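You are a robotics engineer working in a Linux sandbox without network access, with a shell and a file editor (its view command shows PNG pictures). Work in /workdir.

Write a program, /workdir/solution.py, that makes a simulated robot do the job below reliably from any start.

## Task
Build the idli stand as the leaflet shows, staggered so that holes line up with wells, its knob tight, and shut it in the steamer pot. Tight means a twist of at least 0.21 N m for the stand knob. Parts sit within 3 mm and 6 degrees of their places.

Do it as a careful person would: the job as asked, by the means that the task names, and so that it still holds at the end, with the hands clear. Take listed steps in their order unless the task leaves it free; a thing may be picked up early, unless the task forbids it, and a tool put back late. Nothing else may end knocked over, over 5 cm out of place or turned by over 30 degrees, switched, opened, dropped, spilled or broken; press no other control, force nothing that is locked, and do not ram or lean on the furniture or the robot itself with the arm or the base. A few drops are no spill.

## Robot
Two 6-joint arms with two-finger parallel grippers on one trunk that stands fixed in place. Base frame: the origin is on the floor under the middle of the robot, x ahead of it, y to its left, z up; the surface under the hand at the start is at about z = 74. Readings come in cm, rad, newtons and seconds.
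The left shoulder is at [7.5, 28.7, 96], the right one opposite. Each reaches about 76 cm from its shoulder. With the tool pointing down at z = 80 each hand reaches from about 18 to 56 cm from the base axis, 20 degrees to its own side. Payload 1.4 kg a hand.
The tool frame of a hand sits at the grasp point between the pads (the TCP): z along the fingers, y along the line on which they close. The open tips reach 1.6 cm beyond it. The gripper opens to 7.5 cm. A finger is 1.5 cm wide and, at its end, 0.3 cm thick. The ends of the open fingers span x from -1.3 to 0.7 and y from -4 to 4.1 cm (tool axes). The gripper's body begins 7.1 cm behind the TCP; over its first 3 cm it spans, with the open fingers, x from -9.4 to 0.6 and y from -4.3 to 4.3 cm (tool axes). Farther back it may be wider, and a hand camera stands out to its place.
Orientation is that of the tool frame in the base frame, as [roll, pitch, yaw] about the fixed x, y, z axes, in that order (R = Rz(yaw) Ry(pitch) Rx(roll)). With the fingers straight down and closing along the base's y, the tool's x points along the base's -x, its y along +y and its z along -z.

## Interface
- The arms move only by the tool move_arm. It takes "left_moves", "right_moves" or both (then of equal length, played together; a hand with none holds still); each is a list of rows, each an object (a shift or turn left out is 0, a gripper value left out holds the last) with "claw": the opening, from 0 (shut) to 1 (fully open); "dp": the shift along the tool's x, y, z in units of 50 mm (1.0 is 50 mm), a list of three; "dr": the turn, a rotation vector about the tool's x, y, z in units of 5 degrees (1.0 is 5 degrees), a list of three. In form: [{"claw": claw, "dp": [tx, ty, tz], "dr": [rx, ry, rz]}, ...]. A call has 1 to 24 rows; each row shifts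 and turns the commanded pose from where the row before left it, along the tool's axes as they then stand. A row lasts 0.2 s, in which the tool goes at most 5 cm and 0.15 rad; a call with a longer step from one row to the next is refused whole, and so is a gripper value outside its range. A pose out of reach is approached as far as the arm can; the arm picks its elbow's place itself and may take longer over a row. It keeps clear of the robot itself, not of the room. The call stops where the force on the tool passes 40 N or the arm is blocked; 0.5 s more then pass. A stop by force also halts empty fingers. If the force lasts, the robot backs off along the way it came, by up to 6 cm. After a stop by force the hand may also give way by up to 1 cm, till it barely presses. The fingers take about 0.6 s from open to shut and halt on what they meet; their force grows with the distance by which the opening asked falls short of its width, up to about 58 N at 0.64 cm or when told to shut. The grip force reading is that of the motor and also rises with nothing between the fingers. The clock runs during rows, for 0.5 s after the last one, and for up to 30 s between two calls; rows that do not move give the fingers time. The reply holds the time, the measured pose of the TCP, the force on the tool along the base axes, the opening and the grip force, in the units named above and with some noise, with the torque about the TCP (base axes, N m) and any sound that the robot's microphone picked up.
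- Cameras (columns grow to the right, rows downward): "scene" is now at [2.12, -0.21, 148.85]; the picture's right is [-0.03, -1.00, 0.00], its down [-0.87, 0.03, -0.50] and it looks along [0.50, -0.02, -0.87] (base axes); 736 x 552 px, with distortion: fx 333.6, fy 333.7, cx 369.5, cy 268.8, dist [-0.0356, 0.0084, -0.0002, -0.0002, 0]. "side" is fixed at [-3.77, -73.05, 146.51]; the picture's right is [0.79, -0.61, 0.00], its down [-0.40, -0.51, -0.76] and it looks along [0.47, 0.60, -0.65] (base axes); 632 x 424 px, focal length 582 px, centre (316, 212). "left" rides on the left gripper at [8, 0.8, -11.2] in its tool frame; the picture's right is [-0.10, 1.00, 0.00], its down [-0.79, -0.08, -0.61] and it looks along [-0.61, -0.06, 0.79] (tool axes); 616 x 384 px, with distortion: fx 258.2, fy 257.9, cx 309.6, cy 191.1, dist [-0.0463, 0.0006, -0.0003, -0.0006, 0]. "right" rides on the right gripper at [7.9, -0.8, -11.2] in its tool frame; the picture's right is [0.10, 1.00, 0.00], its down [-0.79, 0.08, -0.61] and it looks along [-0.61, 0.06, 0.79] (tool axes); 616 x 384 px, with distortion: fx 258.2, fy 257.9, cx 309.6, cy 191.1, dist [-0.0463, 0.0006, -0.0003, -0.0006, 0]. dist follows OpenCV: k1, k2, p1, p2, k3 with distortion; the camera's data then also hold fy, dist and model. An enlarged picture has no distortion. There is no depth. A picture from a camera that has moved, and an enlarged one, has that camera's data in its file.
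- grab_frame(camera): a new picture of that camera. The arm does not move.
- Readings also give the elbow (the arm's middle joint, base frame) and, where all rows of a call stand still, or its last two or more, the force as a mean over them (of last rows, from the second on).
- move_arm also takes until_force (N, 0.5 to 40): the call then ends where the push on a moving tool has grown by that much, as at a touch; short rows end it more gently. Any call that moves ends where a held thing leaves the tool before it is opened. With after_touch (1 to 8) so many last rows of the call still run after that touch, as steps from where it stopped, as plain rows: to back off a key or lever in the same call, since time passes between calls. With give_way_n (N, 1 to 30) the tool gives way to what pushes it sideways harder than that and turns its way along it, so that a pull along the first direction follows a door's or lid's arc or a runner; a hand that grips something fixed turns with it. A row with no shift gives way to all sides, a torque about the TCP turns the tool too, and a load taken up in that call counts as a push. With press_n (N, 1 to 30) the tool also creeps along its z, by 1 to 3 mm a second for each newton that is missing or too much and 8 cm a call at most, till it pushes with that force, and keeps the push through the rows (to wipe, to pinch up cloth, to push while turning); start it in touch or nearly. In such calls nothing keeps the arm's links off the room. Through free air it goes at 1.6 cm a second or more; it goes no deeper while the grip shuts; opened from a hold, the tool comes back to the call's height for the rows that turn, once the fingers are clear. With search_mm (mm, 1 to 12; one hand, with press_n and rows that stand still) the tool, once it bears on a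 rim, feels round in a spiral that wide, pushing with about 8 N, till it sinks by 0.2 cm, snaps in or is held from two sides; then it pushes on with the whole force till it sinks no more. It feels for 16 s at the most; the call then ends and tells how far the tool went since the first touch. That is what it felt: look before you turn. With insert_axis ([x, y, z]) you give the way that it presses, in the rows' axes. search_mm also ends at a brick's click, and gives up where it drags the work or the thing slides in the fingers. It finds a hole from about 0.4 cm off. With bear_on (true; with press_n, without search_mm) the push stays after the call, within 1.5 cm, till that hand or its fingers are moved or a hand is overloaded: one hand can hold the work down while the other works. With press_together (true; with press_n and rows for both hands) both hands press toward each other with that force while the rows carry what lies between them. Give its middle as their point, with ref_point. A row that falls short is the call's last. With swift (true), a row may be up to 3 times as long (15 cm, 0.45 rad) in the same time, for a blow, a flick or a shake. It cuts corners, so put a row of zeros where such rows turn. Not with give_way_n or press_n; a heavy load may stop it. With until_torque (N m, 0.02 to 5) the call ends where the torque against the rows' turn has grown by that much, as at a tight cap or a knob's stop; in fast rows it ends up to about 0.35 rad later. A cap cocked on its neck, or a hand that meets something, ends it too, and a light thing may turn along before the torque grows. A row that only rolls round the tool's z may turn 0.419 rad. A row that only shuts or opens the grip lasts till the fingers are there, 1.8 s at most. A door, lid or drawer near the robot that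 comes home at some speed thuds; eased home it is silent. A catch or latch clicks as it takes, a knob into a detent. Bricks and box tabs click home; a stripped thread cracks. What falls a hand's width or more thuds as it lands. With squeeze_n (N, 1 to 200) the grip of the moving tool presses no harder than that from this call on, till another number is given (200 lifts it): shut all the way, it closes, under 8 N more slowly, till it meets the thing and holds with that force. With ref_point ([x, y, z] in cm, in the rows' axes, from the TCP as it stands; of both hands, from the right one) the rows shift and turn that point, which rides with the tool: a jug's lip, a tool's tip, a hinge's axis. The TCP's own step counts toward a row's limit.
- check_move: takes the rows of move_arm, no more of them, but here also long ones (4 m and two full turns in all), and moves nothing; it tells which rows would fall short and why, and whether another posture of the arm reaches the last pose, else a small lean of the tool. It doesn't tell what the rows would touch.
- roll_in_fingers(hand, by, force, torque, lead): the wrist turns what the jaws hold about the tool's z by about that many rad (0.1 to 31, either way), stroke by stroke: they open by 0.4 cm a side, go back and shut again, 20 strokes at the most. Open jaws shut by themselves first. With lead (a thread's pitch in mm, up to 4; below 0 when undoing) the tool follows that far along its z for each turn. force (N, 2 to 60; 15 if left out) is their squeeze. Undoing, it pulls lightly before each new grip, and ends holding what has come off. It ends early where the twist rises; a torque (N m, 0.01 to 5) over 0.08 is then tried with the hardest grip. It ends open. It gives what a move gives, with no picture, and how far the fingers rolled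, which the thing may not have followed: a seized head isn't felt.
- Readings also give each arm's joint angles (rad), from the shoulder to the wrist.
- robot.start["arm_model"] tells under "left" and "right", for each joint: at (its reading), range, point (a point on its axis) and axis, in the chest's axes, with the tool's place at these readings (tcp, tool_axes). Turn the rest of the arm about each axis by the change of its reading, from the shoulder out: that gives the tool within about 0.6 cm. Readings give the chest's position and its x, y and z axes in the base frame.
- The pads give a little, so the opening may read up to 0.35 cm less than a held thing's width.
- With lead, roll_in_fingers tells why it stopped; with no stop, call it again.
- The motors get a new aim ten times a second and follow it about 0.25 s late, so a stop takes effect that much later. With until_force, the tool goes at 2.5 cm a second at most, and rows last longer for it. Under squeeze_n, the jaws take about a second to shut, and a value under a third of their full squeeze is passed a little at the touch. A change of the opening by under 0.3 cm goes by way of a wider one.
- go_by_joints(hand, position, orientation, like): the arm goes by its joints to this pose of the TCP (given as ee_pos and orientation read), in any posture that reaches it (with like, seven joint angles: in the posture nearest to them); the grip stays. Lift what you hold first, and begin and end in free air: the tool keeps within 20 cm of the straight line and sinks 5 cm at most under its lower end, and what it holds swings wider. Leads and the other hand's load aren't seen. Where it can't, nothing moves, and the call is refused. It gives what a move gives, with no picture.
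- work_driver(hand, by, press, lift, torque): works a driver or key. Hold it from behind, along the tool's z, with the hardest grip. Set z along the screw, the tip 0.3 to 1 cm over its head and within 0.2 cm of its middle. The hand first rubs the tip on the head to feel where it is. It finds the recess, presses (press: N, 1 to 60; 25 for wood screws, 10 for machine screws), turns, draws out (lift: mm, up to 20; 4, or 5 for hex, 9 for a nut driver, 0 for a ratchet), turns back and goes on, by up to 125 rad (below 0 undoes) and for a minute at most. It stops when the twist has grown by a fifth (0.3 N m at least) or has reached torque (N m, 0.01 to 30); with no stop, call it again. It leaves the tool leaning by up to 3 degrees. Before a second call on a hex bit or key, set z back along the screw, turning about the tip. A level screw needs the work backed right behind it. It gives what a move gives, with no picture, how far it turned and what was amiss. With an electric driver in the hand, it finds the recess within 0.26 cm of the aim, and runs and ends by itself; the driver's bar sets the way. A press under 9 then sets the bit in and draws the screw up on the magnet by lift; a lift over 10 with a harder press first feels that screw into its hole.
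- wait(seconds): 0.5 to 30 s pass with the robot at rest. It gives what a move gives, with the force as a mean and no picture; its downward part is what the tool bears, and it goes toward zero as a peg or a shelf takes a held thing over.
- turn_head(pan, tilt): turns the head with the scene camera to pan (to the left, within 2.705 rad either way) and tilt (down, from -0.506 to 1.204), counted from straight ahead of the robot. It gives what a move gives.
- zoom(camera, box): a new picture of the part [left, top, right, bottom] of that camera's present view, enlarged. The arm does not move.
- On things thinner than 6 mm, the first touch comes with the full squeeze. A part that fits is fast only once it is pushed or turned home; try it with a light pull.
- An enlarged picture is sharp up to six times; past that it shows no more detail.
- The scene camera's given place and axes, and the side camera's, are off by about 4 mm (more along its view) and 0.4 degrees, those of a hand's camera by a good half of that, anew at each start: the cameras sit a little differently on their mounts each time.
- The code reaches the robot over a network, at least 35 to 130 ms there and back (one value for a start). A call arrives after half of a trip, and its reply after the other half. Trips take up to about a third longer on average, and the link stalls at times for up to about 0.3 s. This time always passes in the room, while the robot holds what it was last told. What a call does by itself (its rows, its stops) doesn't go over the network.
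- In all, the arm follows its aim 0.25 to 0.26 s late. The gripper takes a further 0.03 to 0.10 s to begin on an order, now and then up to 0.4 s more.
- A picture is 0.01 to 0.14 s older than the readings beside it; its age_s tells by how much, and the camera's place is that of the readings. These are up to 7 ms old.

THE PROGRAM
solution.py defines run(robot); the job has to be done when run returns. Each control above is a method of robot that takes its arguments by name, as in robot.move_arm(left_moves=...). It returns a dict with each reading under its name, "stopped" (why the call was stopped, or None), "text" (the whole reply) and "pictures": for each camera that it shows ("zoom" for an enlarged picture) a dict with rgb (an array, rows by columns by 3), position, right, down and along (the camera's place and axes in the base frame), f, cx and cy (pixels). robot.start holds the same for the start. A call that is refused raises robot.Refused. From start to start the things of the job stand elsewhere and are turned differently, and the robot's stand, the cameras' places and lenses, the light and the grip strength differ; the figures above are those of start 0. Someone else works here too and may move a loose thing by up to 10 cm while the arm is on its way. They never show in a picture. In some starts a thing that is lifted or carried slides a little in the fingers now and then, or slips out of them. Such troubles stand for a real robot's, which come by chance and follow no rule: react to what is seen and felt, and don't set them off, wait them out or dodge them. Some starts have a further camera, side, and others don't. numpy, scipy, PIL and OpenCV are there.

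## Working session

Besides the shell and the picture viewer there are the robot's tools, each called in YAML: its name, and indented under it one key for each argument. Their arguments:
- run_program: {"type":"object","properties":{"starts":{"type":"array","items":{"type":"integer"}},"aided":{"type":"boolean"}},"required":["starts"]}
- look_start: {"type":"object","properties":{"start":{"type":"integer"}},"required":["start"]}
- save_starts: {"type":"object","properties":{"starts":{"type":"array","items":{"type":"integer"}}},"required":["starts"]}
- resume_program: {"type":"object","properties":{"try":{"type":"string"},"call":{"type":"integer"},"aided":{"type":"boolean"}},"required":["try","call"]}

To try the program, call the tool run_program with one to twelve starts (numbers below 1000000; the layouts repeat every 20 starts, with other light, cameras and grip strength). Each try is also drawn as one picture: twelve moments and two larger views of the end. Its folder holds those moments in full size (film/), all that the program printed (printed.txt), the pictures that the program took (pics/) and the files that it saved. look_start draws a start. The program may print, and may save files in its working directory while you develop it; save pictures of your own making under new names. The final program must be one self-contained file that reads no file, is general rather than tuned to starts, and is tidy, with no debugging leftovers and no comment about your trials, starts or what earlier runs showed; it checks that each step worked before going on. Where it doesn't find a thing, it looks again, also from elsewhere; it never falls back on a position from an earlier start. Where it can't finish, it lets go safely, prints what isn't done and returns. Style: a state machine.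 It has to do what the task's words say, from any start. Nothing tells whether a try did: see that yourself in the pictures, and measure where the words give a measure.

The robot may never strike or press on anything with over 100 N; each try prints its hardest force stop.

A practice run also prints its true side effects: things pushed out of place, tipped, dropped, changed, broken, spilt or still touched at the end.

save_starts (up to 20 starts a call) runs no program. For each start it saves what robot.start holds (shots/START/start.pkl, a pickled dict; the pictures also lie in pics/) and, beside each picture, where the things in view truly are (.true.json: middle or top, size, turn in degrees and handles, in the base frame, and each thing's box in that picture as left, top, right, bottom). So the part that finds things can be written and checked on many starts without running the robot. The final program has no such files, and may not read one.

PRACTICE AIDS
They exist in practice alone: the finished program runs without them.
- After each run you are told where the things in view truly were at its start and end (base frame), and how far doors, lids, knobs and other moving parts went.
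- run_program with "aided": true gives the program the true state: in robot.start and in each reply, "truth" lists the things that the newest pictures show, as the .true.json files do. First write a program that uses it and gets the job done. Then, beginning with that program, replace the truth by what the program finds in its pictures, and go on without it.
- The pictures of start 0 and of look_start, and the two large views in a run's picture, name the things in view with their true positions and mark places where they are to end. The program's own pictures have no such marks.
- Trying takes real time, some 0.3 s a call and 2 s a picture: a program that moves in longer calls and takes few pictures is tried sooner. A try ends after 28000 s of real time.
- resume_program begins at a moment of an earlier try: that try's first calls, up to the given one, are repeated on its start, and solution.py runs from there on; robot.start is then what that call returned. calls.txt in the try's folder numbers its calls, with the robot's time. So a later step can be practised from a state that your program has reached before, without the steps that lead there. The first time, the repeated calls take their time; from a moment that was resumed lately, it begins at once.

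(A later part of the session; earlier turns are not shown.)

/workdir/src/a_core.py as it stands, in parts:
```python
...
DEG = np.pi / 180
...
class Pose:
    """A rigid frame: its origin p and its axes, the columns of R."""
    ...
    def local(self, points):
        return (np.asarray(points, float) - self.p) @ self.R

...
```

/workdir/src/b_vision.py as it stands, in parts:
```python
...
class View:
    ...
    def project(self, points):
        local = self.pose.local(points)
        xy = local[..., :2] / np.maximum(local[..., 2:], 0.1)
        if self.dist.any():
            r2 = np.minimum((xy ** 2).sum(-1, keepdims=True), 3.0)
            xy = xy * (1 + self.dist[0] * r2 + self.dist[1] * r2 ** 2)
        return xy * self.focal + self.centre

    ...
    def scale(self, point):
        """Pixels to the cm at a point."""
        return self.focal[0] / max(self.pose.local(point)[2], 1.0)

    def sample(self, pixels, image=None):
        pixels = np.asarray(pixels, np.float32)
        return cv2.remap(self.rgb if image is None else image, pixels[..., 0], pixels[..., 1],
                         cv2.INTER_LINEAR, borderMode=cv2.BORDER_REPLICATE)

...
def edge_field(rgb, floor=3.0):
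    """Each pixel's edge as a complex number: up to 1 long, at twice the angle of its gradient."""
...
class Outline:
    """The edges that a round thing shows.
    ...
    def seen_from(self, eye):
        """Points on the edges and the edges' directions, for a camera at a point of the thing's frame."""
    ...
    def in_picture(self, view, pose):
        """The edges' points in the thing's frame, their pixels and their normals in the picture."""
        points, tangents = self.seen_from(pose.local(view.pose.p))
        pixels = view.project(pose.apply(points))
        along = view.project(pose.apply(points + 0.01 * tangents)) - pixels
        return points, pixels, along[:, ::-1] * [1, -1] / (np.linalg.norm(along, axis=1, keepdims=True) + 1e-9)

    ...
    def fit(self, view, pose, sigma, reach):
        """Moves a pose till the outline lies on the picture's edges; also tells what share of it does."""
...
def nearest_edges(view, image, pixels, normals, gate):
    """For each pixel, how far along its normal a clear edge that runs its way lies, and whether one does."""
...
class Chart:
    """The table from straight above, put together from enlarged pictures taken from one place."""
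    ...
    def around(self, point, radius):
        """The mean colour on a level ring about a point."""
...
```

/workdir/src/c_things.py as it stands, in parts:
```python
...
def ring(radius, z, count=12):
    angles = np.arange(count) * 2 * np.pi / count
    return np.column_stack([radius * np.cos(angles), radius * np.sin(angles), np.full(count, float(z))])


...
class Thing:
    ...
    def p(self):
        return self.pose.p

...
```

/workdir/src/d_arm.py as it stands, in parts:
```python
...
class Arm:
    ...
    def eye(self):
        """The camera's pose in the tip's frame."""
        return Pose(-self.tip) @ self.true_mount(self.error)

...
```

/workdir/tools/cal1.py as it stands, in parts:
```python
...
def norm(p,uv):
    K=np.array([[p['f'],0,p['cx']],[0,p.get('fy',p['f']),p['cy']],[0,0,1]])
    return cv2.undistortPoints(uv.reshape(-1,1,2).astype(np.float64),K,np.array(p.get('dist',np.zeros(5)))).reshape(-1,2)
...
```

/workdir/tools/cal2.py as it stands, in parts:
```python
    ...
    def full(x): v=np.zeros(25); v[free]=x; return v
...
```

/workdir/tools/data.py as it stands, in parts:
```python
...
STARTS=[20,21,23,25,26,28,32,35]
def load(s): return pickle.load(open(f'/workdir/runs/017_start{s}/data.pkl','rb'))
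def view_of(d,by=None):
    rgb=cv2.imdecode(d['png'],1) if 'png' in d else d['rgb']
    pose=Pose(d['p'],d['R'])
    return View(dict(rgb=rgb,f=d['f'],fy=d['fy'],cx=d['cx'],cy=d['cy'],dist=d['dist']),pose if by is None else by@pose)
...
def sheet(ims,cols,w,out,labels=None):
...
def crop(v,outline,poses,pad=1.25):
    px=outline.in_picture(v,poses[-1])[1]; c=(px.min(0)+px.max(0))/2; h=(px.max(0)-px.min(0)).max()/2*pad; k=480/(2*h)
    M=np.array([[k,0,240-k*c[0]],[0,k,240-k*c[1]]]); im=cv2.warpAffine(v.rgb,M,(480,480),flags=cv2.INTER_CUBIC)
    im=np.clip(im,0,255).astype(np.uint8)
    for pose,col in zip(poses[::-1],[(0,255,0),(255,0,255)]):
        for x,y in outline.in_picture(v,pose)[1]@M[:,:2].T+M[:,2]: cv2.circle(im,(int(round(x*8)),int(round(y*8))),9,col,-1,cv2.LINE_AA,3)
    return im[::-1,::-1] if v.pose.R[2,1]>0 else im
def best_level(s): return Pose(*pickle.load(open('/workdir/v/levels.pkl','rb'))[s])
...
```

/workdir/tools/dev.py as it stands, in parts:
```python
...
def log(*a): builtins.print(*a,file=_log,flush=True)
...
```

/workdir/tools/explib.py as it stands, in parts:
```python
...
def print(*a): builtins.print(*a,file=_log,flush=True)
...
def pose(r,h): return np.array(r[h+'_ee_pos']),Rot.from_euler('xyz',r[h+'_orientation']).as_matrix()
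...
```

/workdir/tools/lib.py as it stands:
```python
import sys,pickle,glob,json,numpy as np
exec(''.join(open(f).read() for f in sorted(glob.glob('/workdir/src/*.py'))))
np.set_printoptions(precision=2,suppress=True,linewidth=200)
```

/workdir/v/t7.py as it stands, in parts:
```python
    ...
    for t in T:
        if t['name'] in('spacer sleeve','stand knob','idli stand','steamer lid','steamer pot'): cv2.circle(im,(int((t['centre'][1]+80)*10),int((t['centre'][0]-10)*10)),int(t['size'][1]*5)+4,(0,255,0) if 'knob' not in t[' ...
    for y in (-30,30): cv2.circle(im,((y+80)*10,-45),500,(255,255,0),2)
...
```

View /workdir/v/t.png

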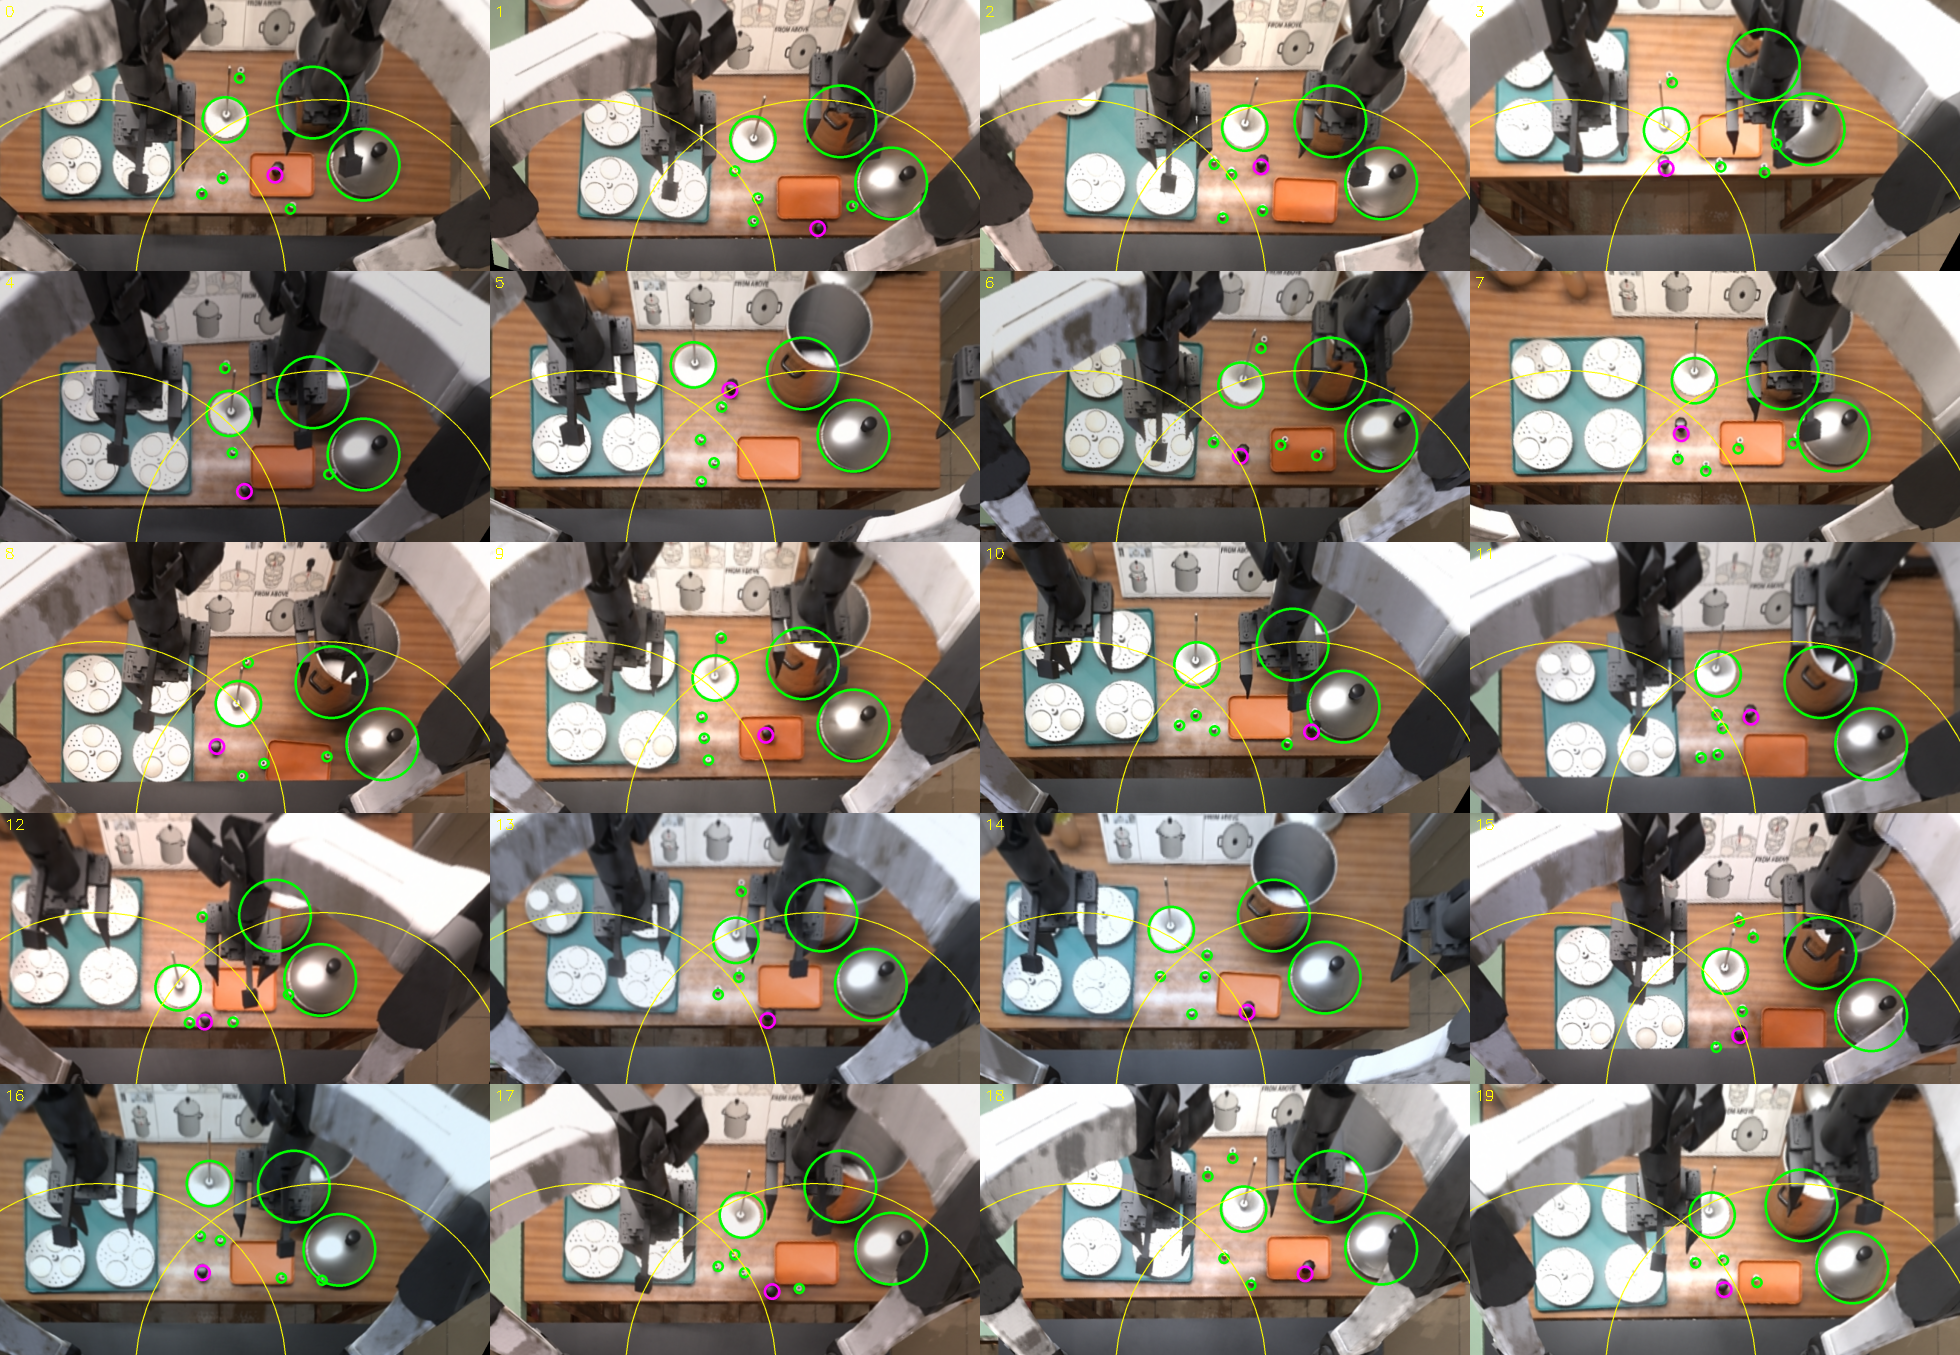

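```bash
cd /workdir; cat > v/t8.py <<'EOF'
exec(open('/workdir/tools/data.py').read())
H=pickle.load(open('v/hand.pkl','rb'))
P0=dict(knob=[1.31,2.95,1.45,1.8,0.87,1.47,0.83],spacer=[0.79,2.0,0.39,0.79,0.79],stand=[0.18,0.29,0.27,16.1],lid=[1.25,7.2,1.6,1.25,6.6])
def mk(k,p):
    if k=='knob': return Outline(0.06,[(p[0],p[1],0.16,90,180),(p[2],p[3],0,0,80),(p[4],0,0,0,80)],[(p[5],1.95,2.85),(p[6],0.1,1.0)])
    if k=='spacer': return Outline(0.04,[(p[0],p[1],0,0,180),(p[2],p[1],0,0,180),(p[3],0,0,0,80)],[(p[4],0.1,1.9)])
    if k=='stand': return Outline(0.025,[(p[0],16.3,0,0,180),(p[2],p[3],0,0,80)],[(p[1],13,16)])
    if k=='lid': return Outline(0.08,[(8.99,0.885,0.123,0,130),(8.99,0.885,-0.123,0,110),(p[0],p[1],0.35,80,180),(p[3],p[4],0.35,0,90)],[(p[2],6.7,7.1)])
np.set_printoptions(precision=3)
ims=[];lab=[]
for k in P0:
  p0=np.array(P0[k],float); items=[(d,view_of(d),d['tag']) for d in H if d['kind']==k and not(k=='stand' and d['tag']=='hover')]
  if k in('knob','lid'):
    for s in STARTS: items+=[(dict(d,s=s),view_of(d,best_level(s)),'scene') for d in load(s) if d['tag']==k and not(k=='lid' and s in(23,32))]
  for it in range(3):
    OBS=[];grp=-1
    for d,v,tag in items:
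        if k=='lid' and d['s'] in(23,32): continue
        o=mk(k,p0); p,sh=o.fit(v,Pose(d['at']),np.array([1,1,1,1e-3,1e-3,1e-3])*(0.1 if tag=='scene' else .4),1.0)
        if tag!='near' or k=='stand': grp+=1
        if sh<0.3: continue
        pts,px,n=o.in_picture(v,p); g=max(o.grain*v.scale(p.p),1.2); off,f=nearest_edges(v,cv2.GaussianBlur(v.rgb,(0,0),max(.25*g,.7)),px,n,1.5*g)
        OBS.append(dict(v=v,p=p,at=np.array(d['at']),tag=tag,grp=grp,t=px+off[:,None]*n,n=n,f=f,eye=p.local(v.pose.p),N=len(px),g=g,sh=sh,s=d['s']))
    NP=len(p0)
    def res(x):
        o=mk(k,x[:NP]); E=x[NP:].reshape(-1,3); R=[]
        for i,(ob,e) in enumerate(zip(OBS,E)):
            a=o.seen_from(ob['eye'])[0]
            if len(a)!=ob['N']: a=mk(k,p0).seen_from(ob['eye'])[0]
            R.append((((ob['v'].project(a+ob['at']+e)-ob['t'])*ob['n']).sum(1))[ob['f']]/(0.6*ob['g'])); R.append(e/(0.04 if ob['tag']=='scene' else 0.2))
            if i and OBS[i-1]['grp']==ob['grp']: R.append((e-E[i-1])/0.08)
        return np.r_[np.concatenate(R),(x[:NP]-P0[k])/0.2]
    x=np.r_[p0,np.concatenate([ob['p'].p-ob['at'] for ob in OBS])]
    for _ in range(2):
        f=res(x); J=np.array([(res(x+1e-5*e)-f)/1e-5 for e in np.eye(len(x))]).T; w=1/(1+(f/2)**2); x=x-np.linalg.solve((J.T*w)@J,(J.T*w)@f)
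    p0=x[:NP]
  E=x[NP:].reshape(-1,3); print(k,p0,'share',np.round([ob['sh'] for ob in OBS],2)); print('  mean',E.mean(0),'pair diffs',np.std([E[i]-E[i-1] for i in range(1,len(OBS)) if OBS[i]['grp']==OBS[i-1]['grp']] or [0],0))
  if k!='spacer':
    for ob in OBS[:4]+OBS[-2:]: ims.append(crop(ob['v'],Outline(0.05,mk(k,p0).arcs[2:],mk(k,p0).walls) if k=='lid' else mk(k,p0),[ob['p']],2 if k=='lid' else 1.2)); lab.append(k+ob['tag'])
sheet(ims,6,330,'v/t.png',lab)
EOF
time python3 v/t8.py
```

```text
knob [1.314 2.963 1.479 1.875 0.874 1.51  0.852] share [0.67 0.86 0.57 0.66 0.67 0.75 0.66 0.79 0.7  0.79 0.54 0.57 0.54 0.55 0.42 0.57 0.5  0.41 0.5  0.46]
  mean [-0.124  0.019 -0.045] pair diffs [0.025 0.026 0.045]
spacer [0.79 2.   0.39 0.79 0.79] share [0.81 0.94 0.81 0.96 0.82 0.96 0.75 0.99 0.98 0.93 0.79 0.92 0.91 0.81 0.89 0.84 0.75 0.85 0.77 0.84 0.89 0.88 0.78 0.96 0.92 0.93 0.79 0.92]
  mean [-0.094 -0.017 -0.194] pair diffs [0.054 0.072 0.083]
stand [ 0.18  0.29  0.27 16.1 ] share [0.77 0.64 0.82 0.63 0.65 0.7  0.81 0.73 0.69 0.7  0.62 0.7 ]
  mean [-0.104 -0.083 -0.069] pair diffs 0.0
lid [1.25 7.2  1.6  1.25 6.6 ] share [0.32 0.4  0.38 0.5  0.31 0.49 0.51 0.86 0.84 0.84 0.84 0.86 0.82]
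  mean [-0.211 -0.196 -0.048] pair diffs [0.042 0.069 0.027]
real	0m28.239s
user	0m29.539s
sys	0m0.570s
```

View /workdir/v/t.png

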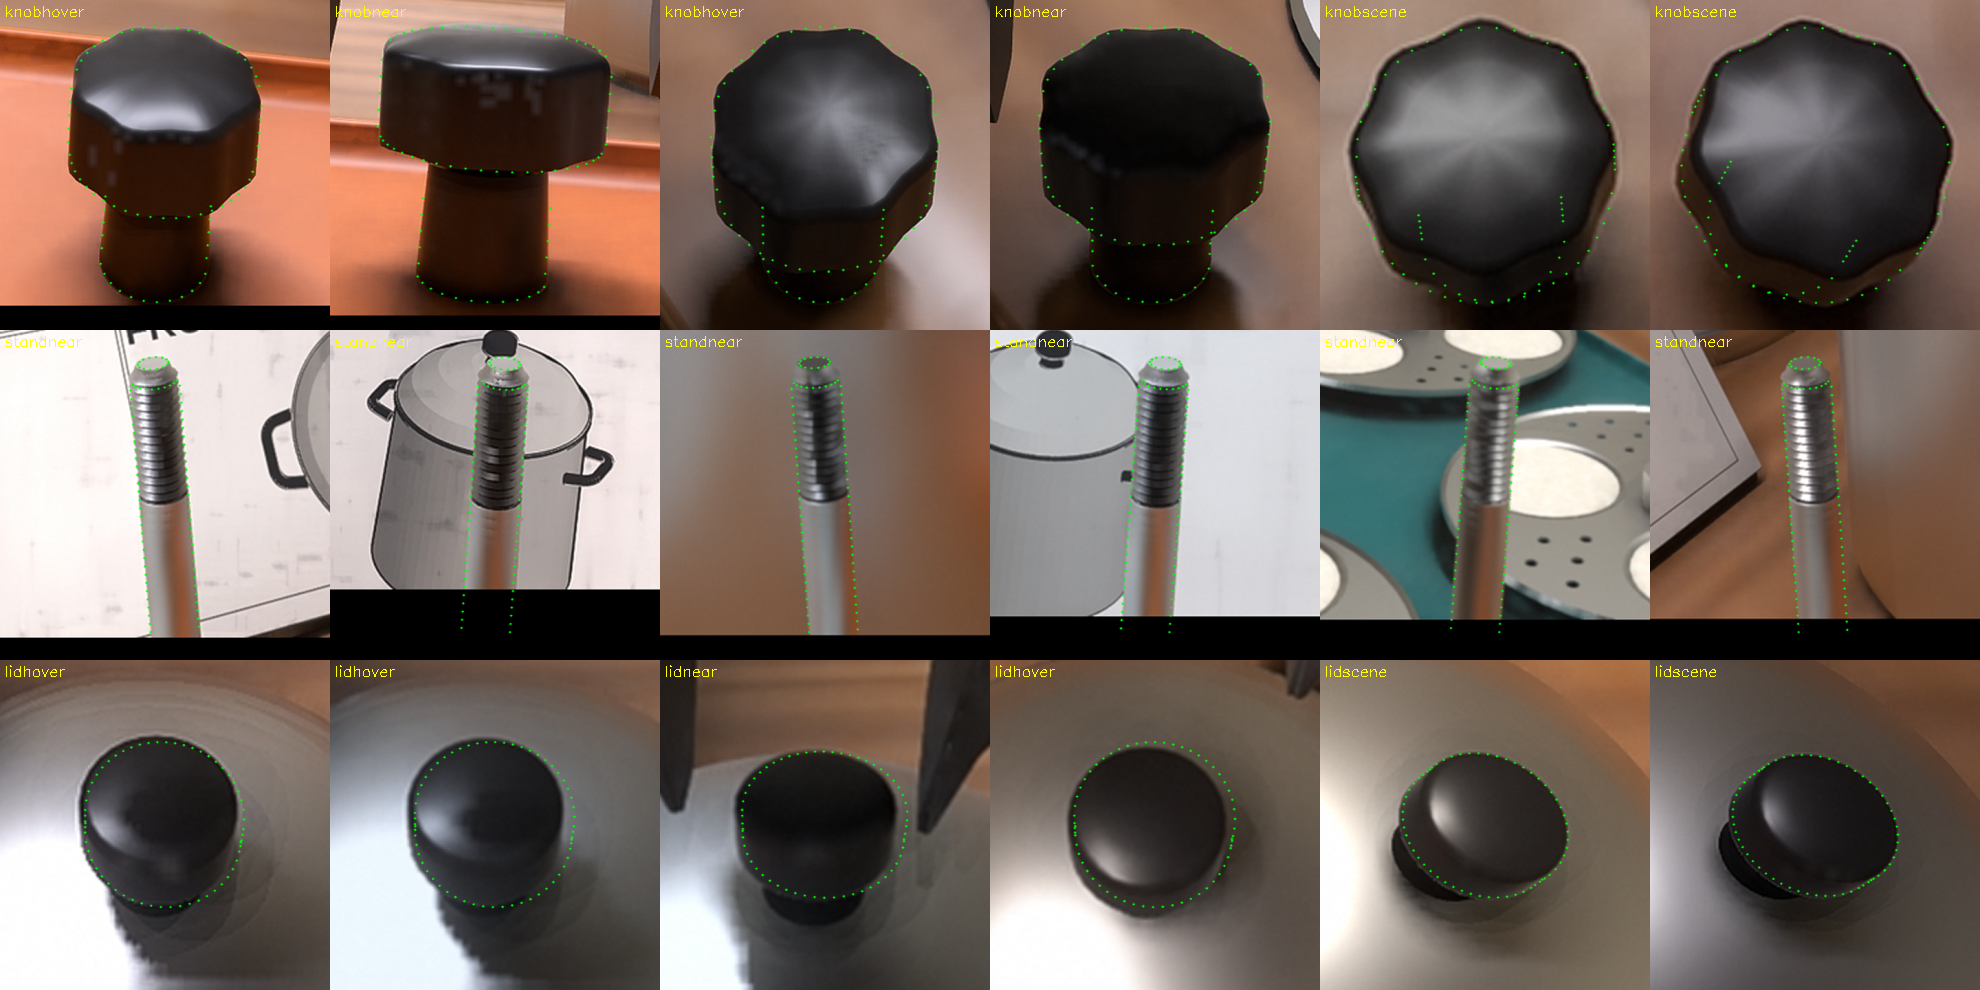

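```bash
cd /workdir; python3 - <<'EOF'
s=open('v/t8.py').read()
s=s.replace("o=mk(k,x[:NP]); E=x[NP:].reshape(-1,3); R=[]","o=mk(k,p0); E=x[NP:].reshape(-1,3); R=[]")
s=s.replace("""            a=o.seen_from(ob['eye'])[0]
            if len(a)!=ob['N']: a=mk(k,p0).seen_from(ob['eye'])[0]
""","""            if 'a' not in ob: ob['a']=o.seen_from(ob['eye'])[0]; ob['da']=np.array([(mk(k,p0+1e-7*u).seen_from(ob['eye'])[0]-ob['a'])/1e-7 for u in np.eye(NP)])
            a=ob['a']+np.tensordot(x[:NP]-p0,ob['da'],1)
""")
s=s.replace("Outline(0.08,[(8.99,0.885,0.123,0,130),(8.99,0.885,-0.123,0,110),(p[0],p[1],0.35,80,180),(p[3],p[4],0.35,0,90)],[(p[2],6.7,7.1)])","Outline(0.04,[(p[0],p[1],0.35,90,180),(p[3],p[4],0.2,0,90)],[(p[2],6.5,7.1)])").replace("lid=[1.25,7.2,1.6,1.25,6.6]","lid=[1.251,7.2,1.6,1.401,6.4]").replace("Outline(0.05,mk(k,p0).arcs[2:],mk(k,p0).walls) if k=='lid' else ","")
s=s.replace("p,sh=o.fit(v,Pose(d['at'])","p,sh=o.fit(v,Pose(d['at'])")
open('v/t8.py','w').write(s)
EOF
time python3 v/t8.py
```

```text
knob [1.315 2.962 1.478 1.874 0.874 1.51  0.851] share [0.64 0.87 0.59 0.64 0.7  0.76 0.66 0.8  0.7  0.8  0.54 0.58 0.55 0.55 0.49 0.57 0.51 0.42 0.51 0.49]
  mean [-0.125  0.018 -0.043] pair diffs [0.026 0.026 0.046]
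spacer [0.781 1.969 0.376 0.799 0.789] share [0.84 0.95 0.93 0.96 0.81 0.97 0.84 0.97 0.96 0.96 0.83 0.95 0.96 0.93 0.94 0.92 0.72 0.88 0.75 0.89 0.93 0.89 0.75 0.95 0.91 0.96 0.79 0.89]
  mean [-0.119 -0.052 -0.119] pair diffs [0.057 0.083 0.104]
stand [ 0.197  0.292  0.284 16.145] share [0.78 0.56 0.83 0.72 0.69 0.77 0.79 0.73 0.72 0.71 0.63 0.74]
  mean [-0.097 -0.082 -0.05 ] pair diffs 0.0
lid [1.228 7.185 1.559 1.354 6.268] share [0.92 0.91 0.95 0.96 0.8  0.7  0.82 0.77 0.8  0.81 0.86 0.85 0.84 0.86 0.82 0.89]
  mean [-0.082 -0.194 -0.142] pair diffs [0.037 0.056 0.101]
real	0m12.537s
user	0m14.013s
sys	0m0.514s
```

```bash
cd /workdir; cat > v/t9.py <<'EOF'
exec(open('/workdir/tools/data.py').read())
def und(v):
    K=np.array([[v.focal[0],0,v.centre[0]],[0,v.focal[1],v.centre[1]],[0,0,1]]); v.rgb=cv2.undistort(v.rgb,K,v.dist); v.dist=v.dist*0; return v
ims=[]
for s in STARTS:
    D=load(s); by=best_level(s); C=Chart([und(view_of(D[0],by))]); T=D[0]['truth']
    g=cv2.resize(C.rgb,None,fx=.5,fy=.5,interpolation=cv2.INTER_AREA)+1
    st=[t for t in T if t['name']=='idli stand'][0]['centre']; 
    L=np.log(cv2.GaussianBlur(g,(0,0),1)); hue=np.dstack([L[...,0]-L[...,1],L[...,1]-L[...,2],L.mean(2)])
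    W=np.log(np.median(C.around(np.r_[st[:2],74],7.5),0)); w=np.array([W[0]-W[1],W[1]-W[2],W.mean()]); d=hue-w
    e=np.abs(edge_field(g,7))
    ok=(abs(d[...,0])<0.5*w[0])&(abs(d[...,1])<0.3)&(d[...,2]>-0.7)&(e<0.5)
    im=g.copy(); im[~ok]=im[~ok]*0.3+[0,0,120]; ims.append(im[:330,30:680][::-1,::-1]); print(s,w)
    d=[d for d in D if d['tag']=='pot'][0]; v=view_of(d,by); 
    if s in(20,28,32):
      for z in (11.5,12,12.5,13):
        r=np.arange(9.5,13,0.25); a=135*DEG+np.linspace(-.1,.1,5); P=np.array(d['at'])+np.stack([r[:,None]*np.cos(a),r[:,None]*np.sin(a),np.full((len(r),5),z)],-1); print('  ',z,v.sample(v.project(P)).mean((1,2)).astype(int))
sheet(ims,3,650,'v/t.png',STARTS)
EOF
python3 v/t9.py
```

```text
20 [0.23 0.14 5.13]
   11.5 [ 83  86 124  62  42  31  89  92  93  93  94  93  93  92]
   12 [ 86  84  84  41 142  43  36  85  91  92  93  94  94  93]
   12.5 [ 92  88  85  86  74 131  60  41  36  90  92  93  94  95]
   13 [100 100  88  86  86  85  43 145  45  37  92  92  93  94]
21 [0.23 0.14 5.2 ]
23 [0.2  0.13 5.07]
25 [0.3  0.24 4.98]
26 [0.31 0.29 5.11]
28 [0.24 0.23 5.3 ]
   11.5 [ 91  91  45 105  39  29  96  96  97  99 100  99  98  97]
   12 [ 95  90  90  44 169  47  33  76  96  98  99 100  99  98]
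   12.5 [100  94  90  92  88  94  69  37  33  96  97  99  99 100]
   13 [106 107  95  93  90  90  41 125  42  31  97  97  98  99]
32 [0.19 0.12 5.19]
   11.5 [ 85  86  36 169  48  37  89  89  90  90  90  90  89  85]
   12 [ 88  85  87  60 132  60  38  62  90  90  91  90  90  89]
   12.5 [96 88 86 87 90 54 96 43 38 90 91 91 92 90]
   13 [ 97  97  89  87  87  88  39 160  43  32  91  91  93  92]
35 [0.26 0.17 4.96]
```

View /workdir/v/t.png

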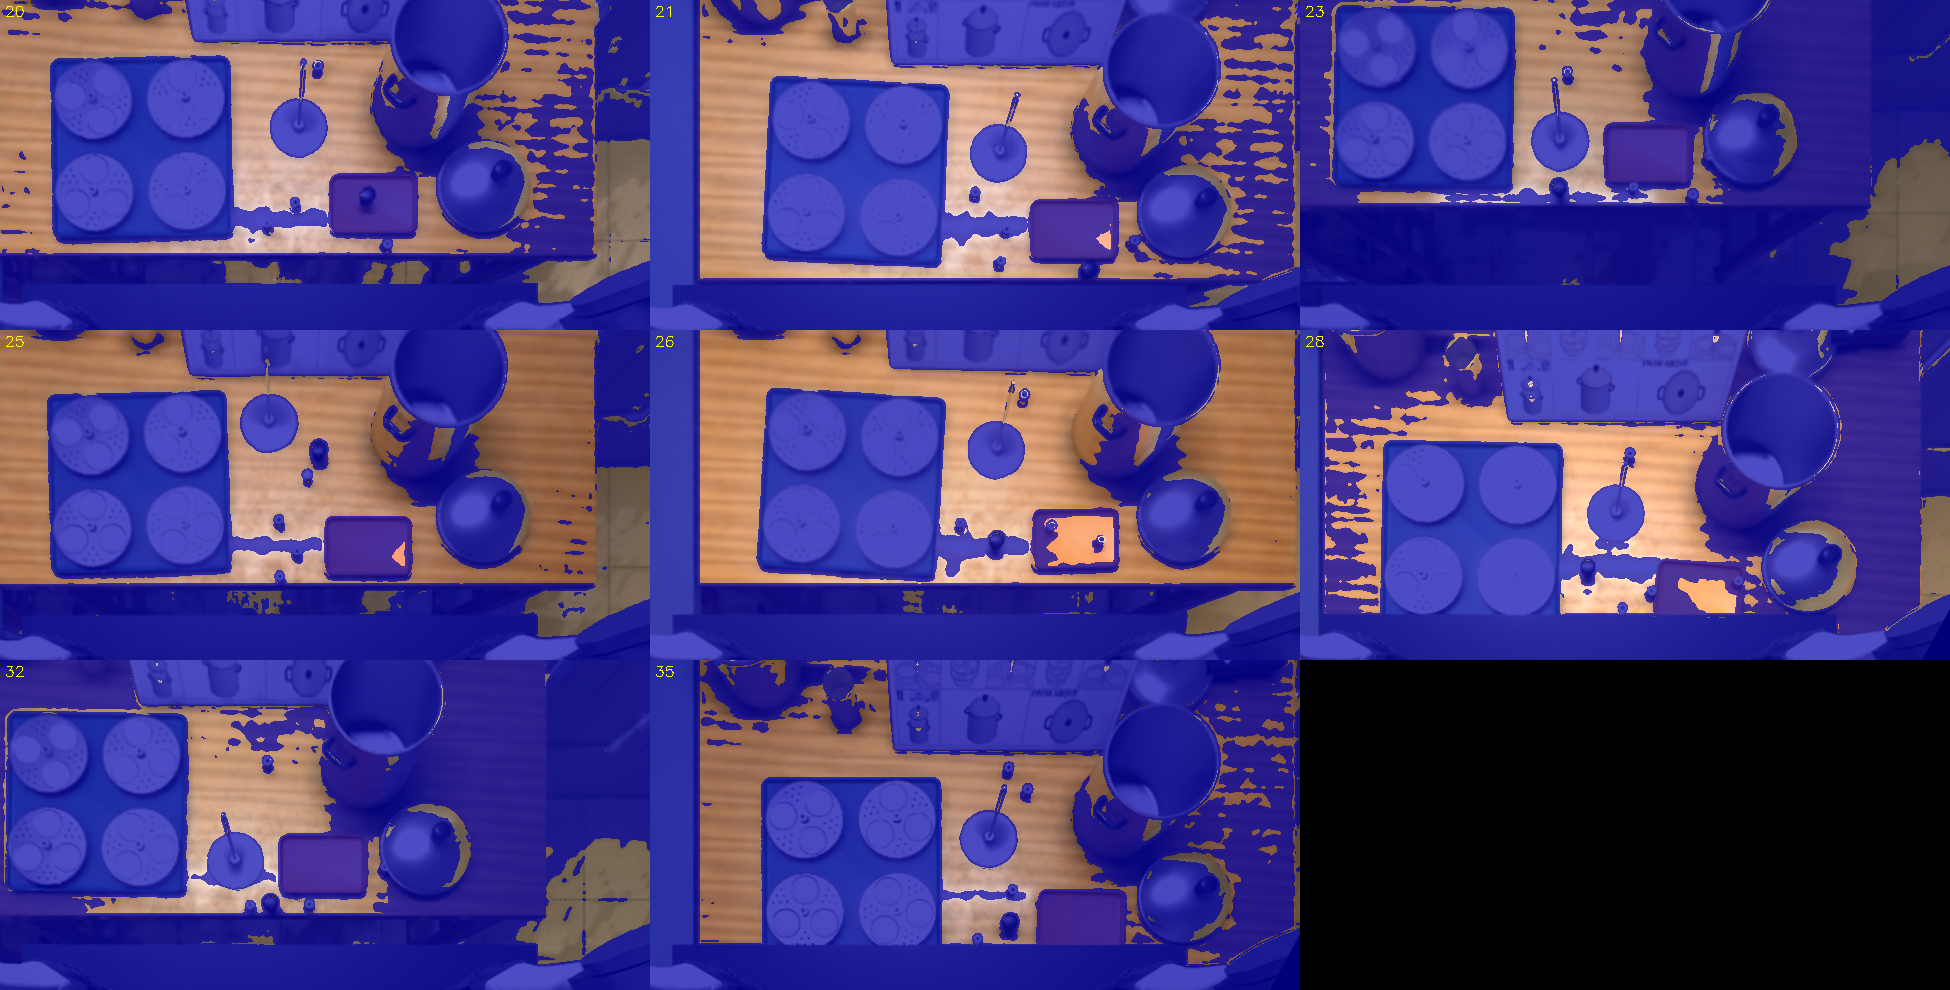

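```bash
cd /workdir; cat > v/t9.py <<'EOF'
exec(open('/workdir/tools/data.py').read())
def und(v):
    K=np.array([[v.focal[0],0,v.centre[0]],[0,v.focal[1],v.centre[1]],[0,0,1]]); v.rgb=cv2.undistort(v.rgb,K,v.dist); v.dist=v.dist*0; return v
ims=[]
for s in STARTS:
    D=load(s); by=best_level(s); C=Chart([und(view_of(D[0],by))]); T=D[0]['truth']
    g=cv2.resize(C.rgb,None,fx=.5,fy=.5,interpolation=cv2.INTER_AREA)+1
    L=np.log(cv2.GaussianBlur(g,(0,0),0.8)+15); L=np.dstack([L.mean(2),2*(L[...,0]-L[...,2])])
    rough=np.linalg.norm(cv2.morphologyEx(L,cv2.MORPH_GRADIENT,np.ones((3,3))),axis=2)
    ok=cv2.erode((rough<0.17).astype(np.uint8),np.ones((3,3)))
    n,lab,st,_=cv2.connectedComponentsWithStats(ok,connectivity=4)
    keep=set()
    for t in T:
        if t['name'] in('idli stand','steamer lid'):
            c=((ring(t['size'][1]/2+2.5,0,36)[:,:2]+t['centre'][:2]-C.CORNER)/0.2).astype(int); l=lab[c[:,0],c[:,1]]; keep.add(np.bincount(l[l>0]).argmax())
    im=g.copy(); m=np.isin(lab,list(keep)); im[~m]=im[~m]*0.3+[0,0,120]; im[ok==0]=0; ims.append(im[:330,30:680][::-1,::-1])
sheet(ims,3,650,'v/t.png',STARTS)
EOF
python3 v/t9.py
```

```text
(no output)
```

View /workdir/v/t.png

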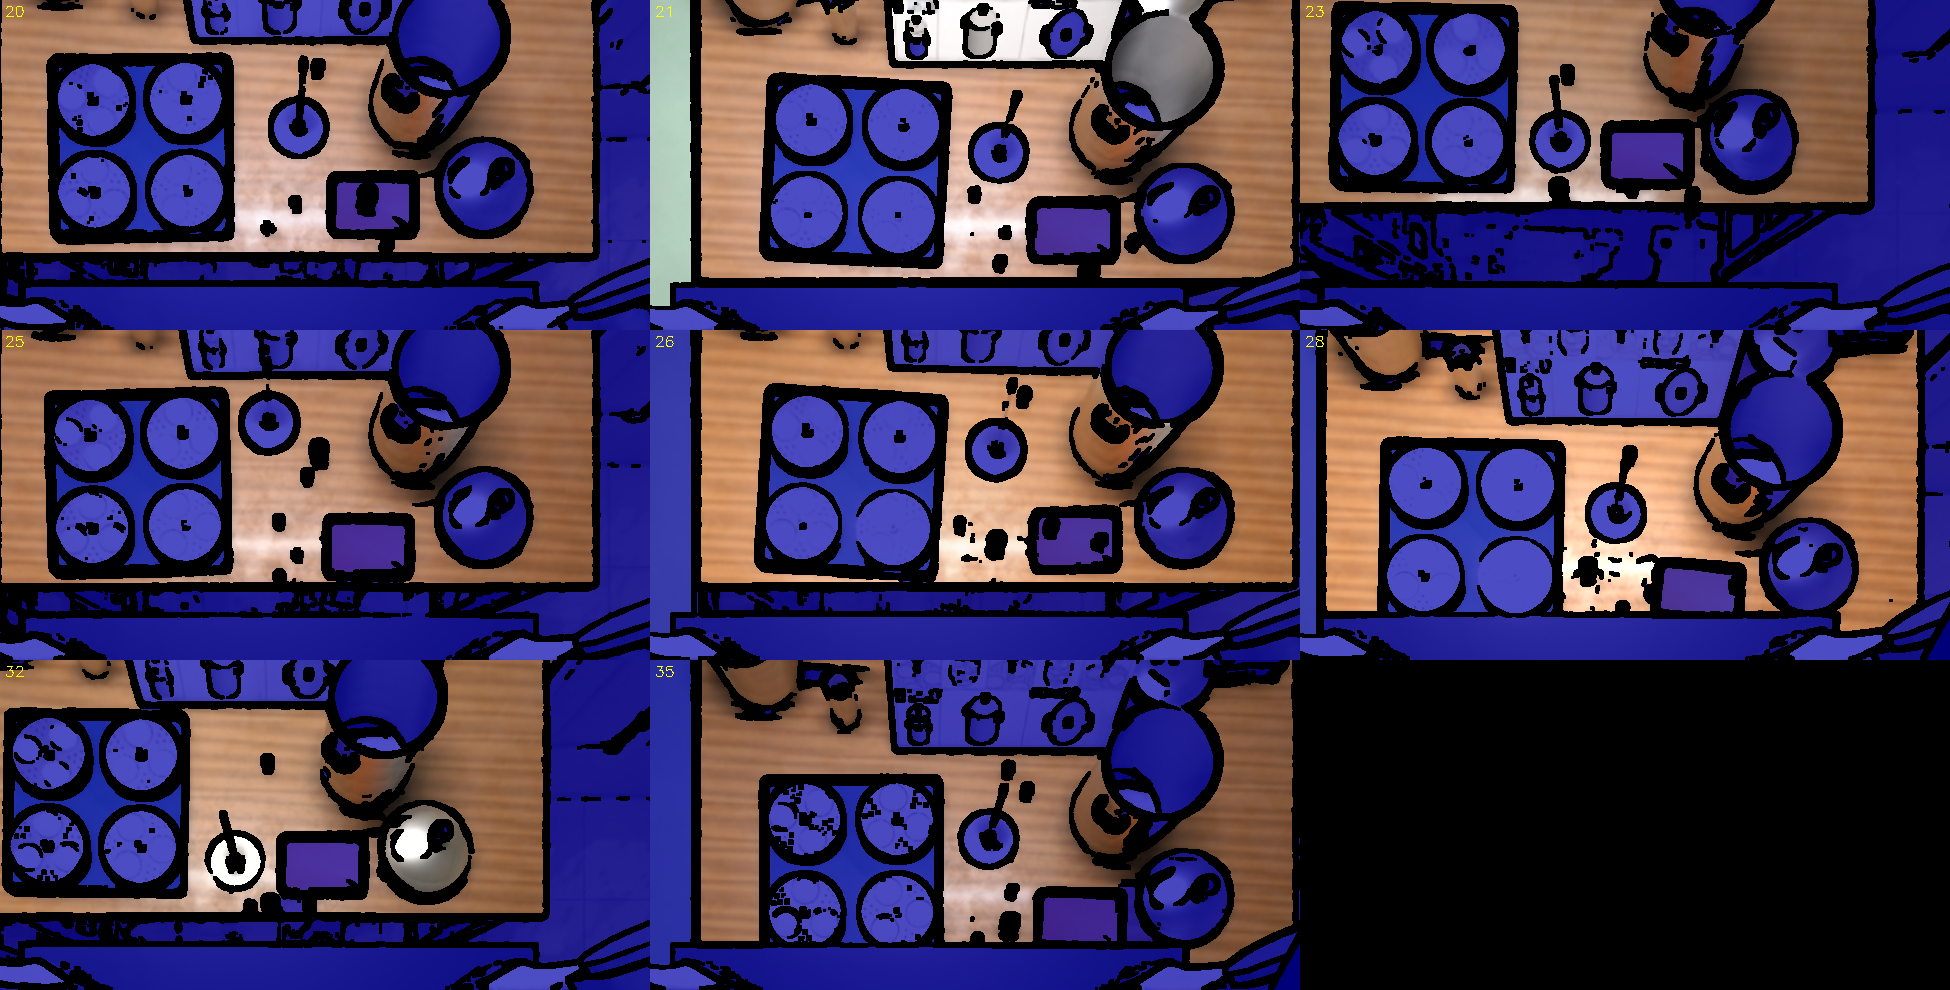

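```bash
cd /workdir; python3 - <<'EOF'
exec(open('/workdir/tools/data.py').read())
ims=[];lab=[]
for r in ('012_start9','016_start9'):
    K=pickle.load(open(f'runs/{r}/keep.pkl','rb')); print(r,[(i,k[0]) for i,k in enumerate(K)])
    for k in K:
        v=[x for x in k if isinstance(x,dict) and 'rgb' in x][0]
        if v['p'][2]>140: ims.append(v['rgb'][:,100:-100]); lab.append(k[0])
sheet(ims,5,390,'v/t.png',lab)
EOF
```

```text
012_start9 [(0, 'left'), (1, 'right'), (2, 'spacer76 at'), (3, 'spacer76 held'), (4, 'spacer76 over'), (5, 'spacer76 on'), (6, 'plate78 at'), (7, 'plate78 held'), (8, 'plate78 over'), (9, 'plate78 on'), (10, 'spacer79 at'), (11, 'spacer79 held'), (12, 'spacer79 over'), (13, 'spacer79 on'), (14, 'plate81 at'), (15, 'plate81 held'), (16, 'plate81 over'), (17, 'plate81 on'), (18, 'spacer82 at'), (19, 'spacer82 held'), (20, 'spacer82 over'), (21, 'spacer82 on'), (22, 'plate84 at'), (23, 'plate84 held'), (24, 'plate84 over'), (25, 'plate84 on'), (26, 'spacer86 at'), (27, 'spacer86 held'), (28, 'spacer86 over'), (29, 'spacer86 on'), (30, 'plate88 at'), (31, 'plate88 held'), (32, 'plate88 over'), (33, 'plate88 on'), (34, 'knob89 at'), (35, 'knob89 held'), (36, 'knob89 over'), (37, 'knob on')]
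016_start9 [(0, 'at'), (1, 'up2'), (2, 'over'), (3, 'over hand'), (4, 'in'), (5, 'in hand'), (6, 'in pot'), (7, 'lid at'), (8, 'lid over'), (9, 'lid over'), (10, 'end')]
```

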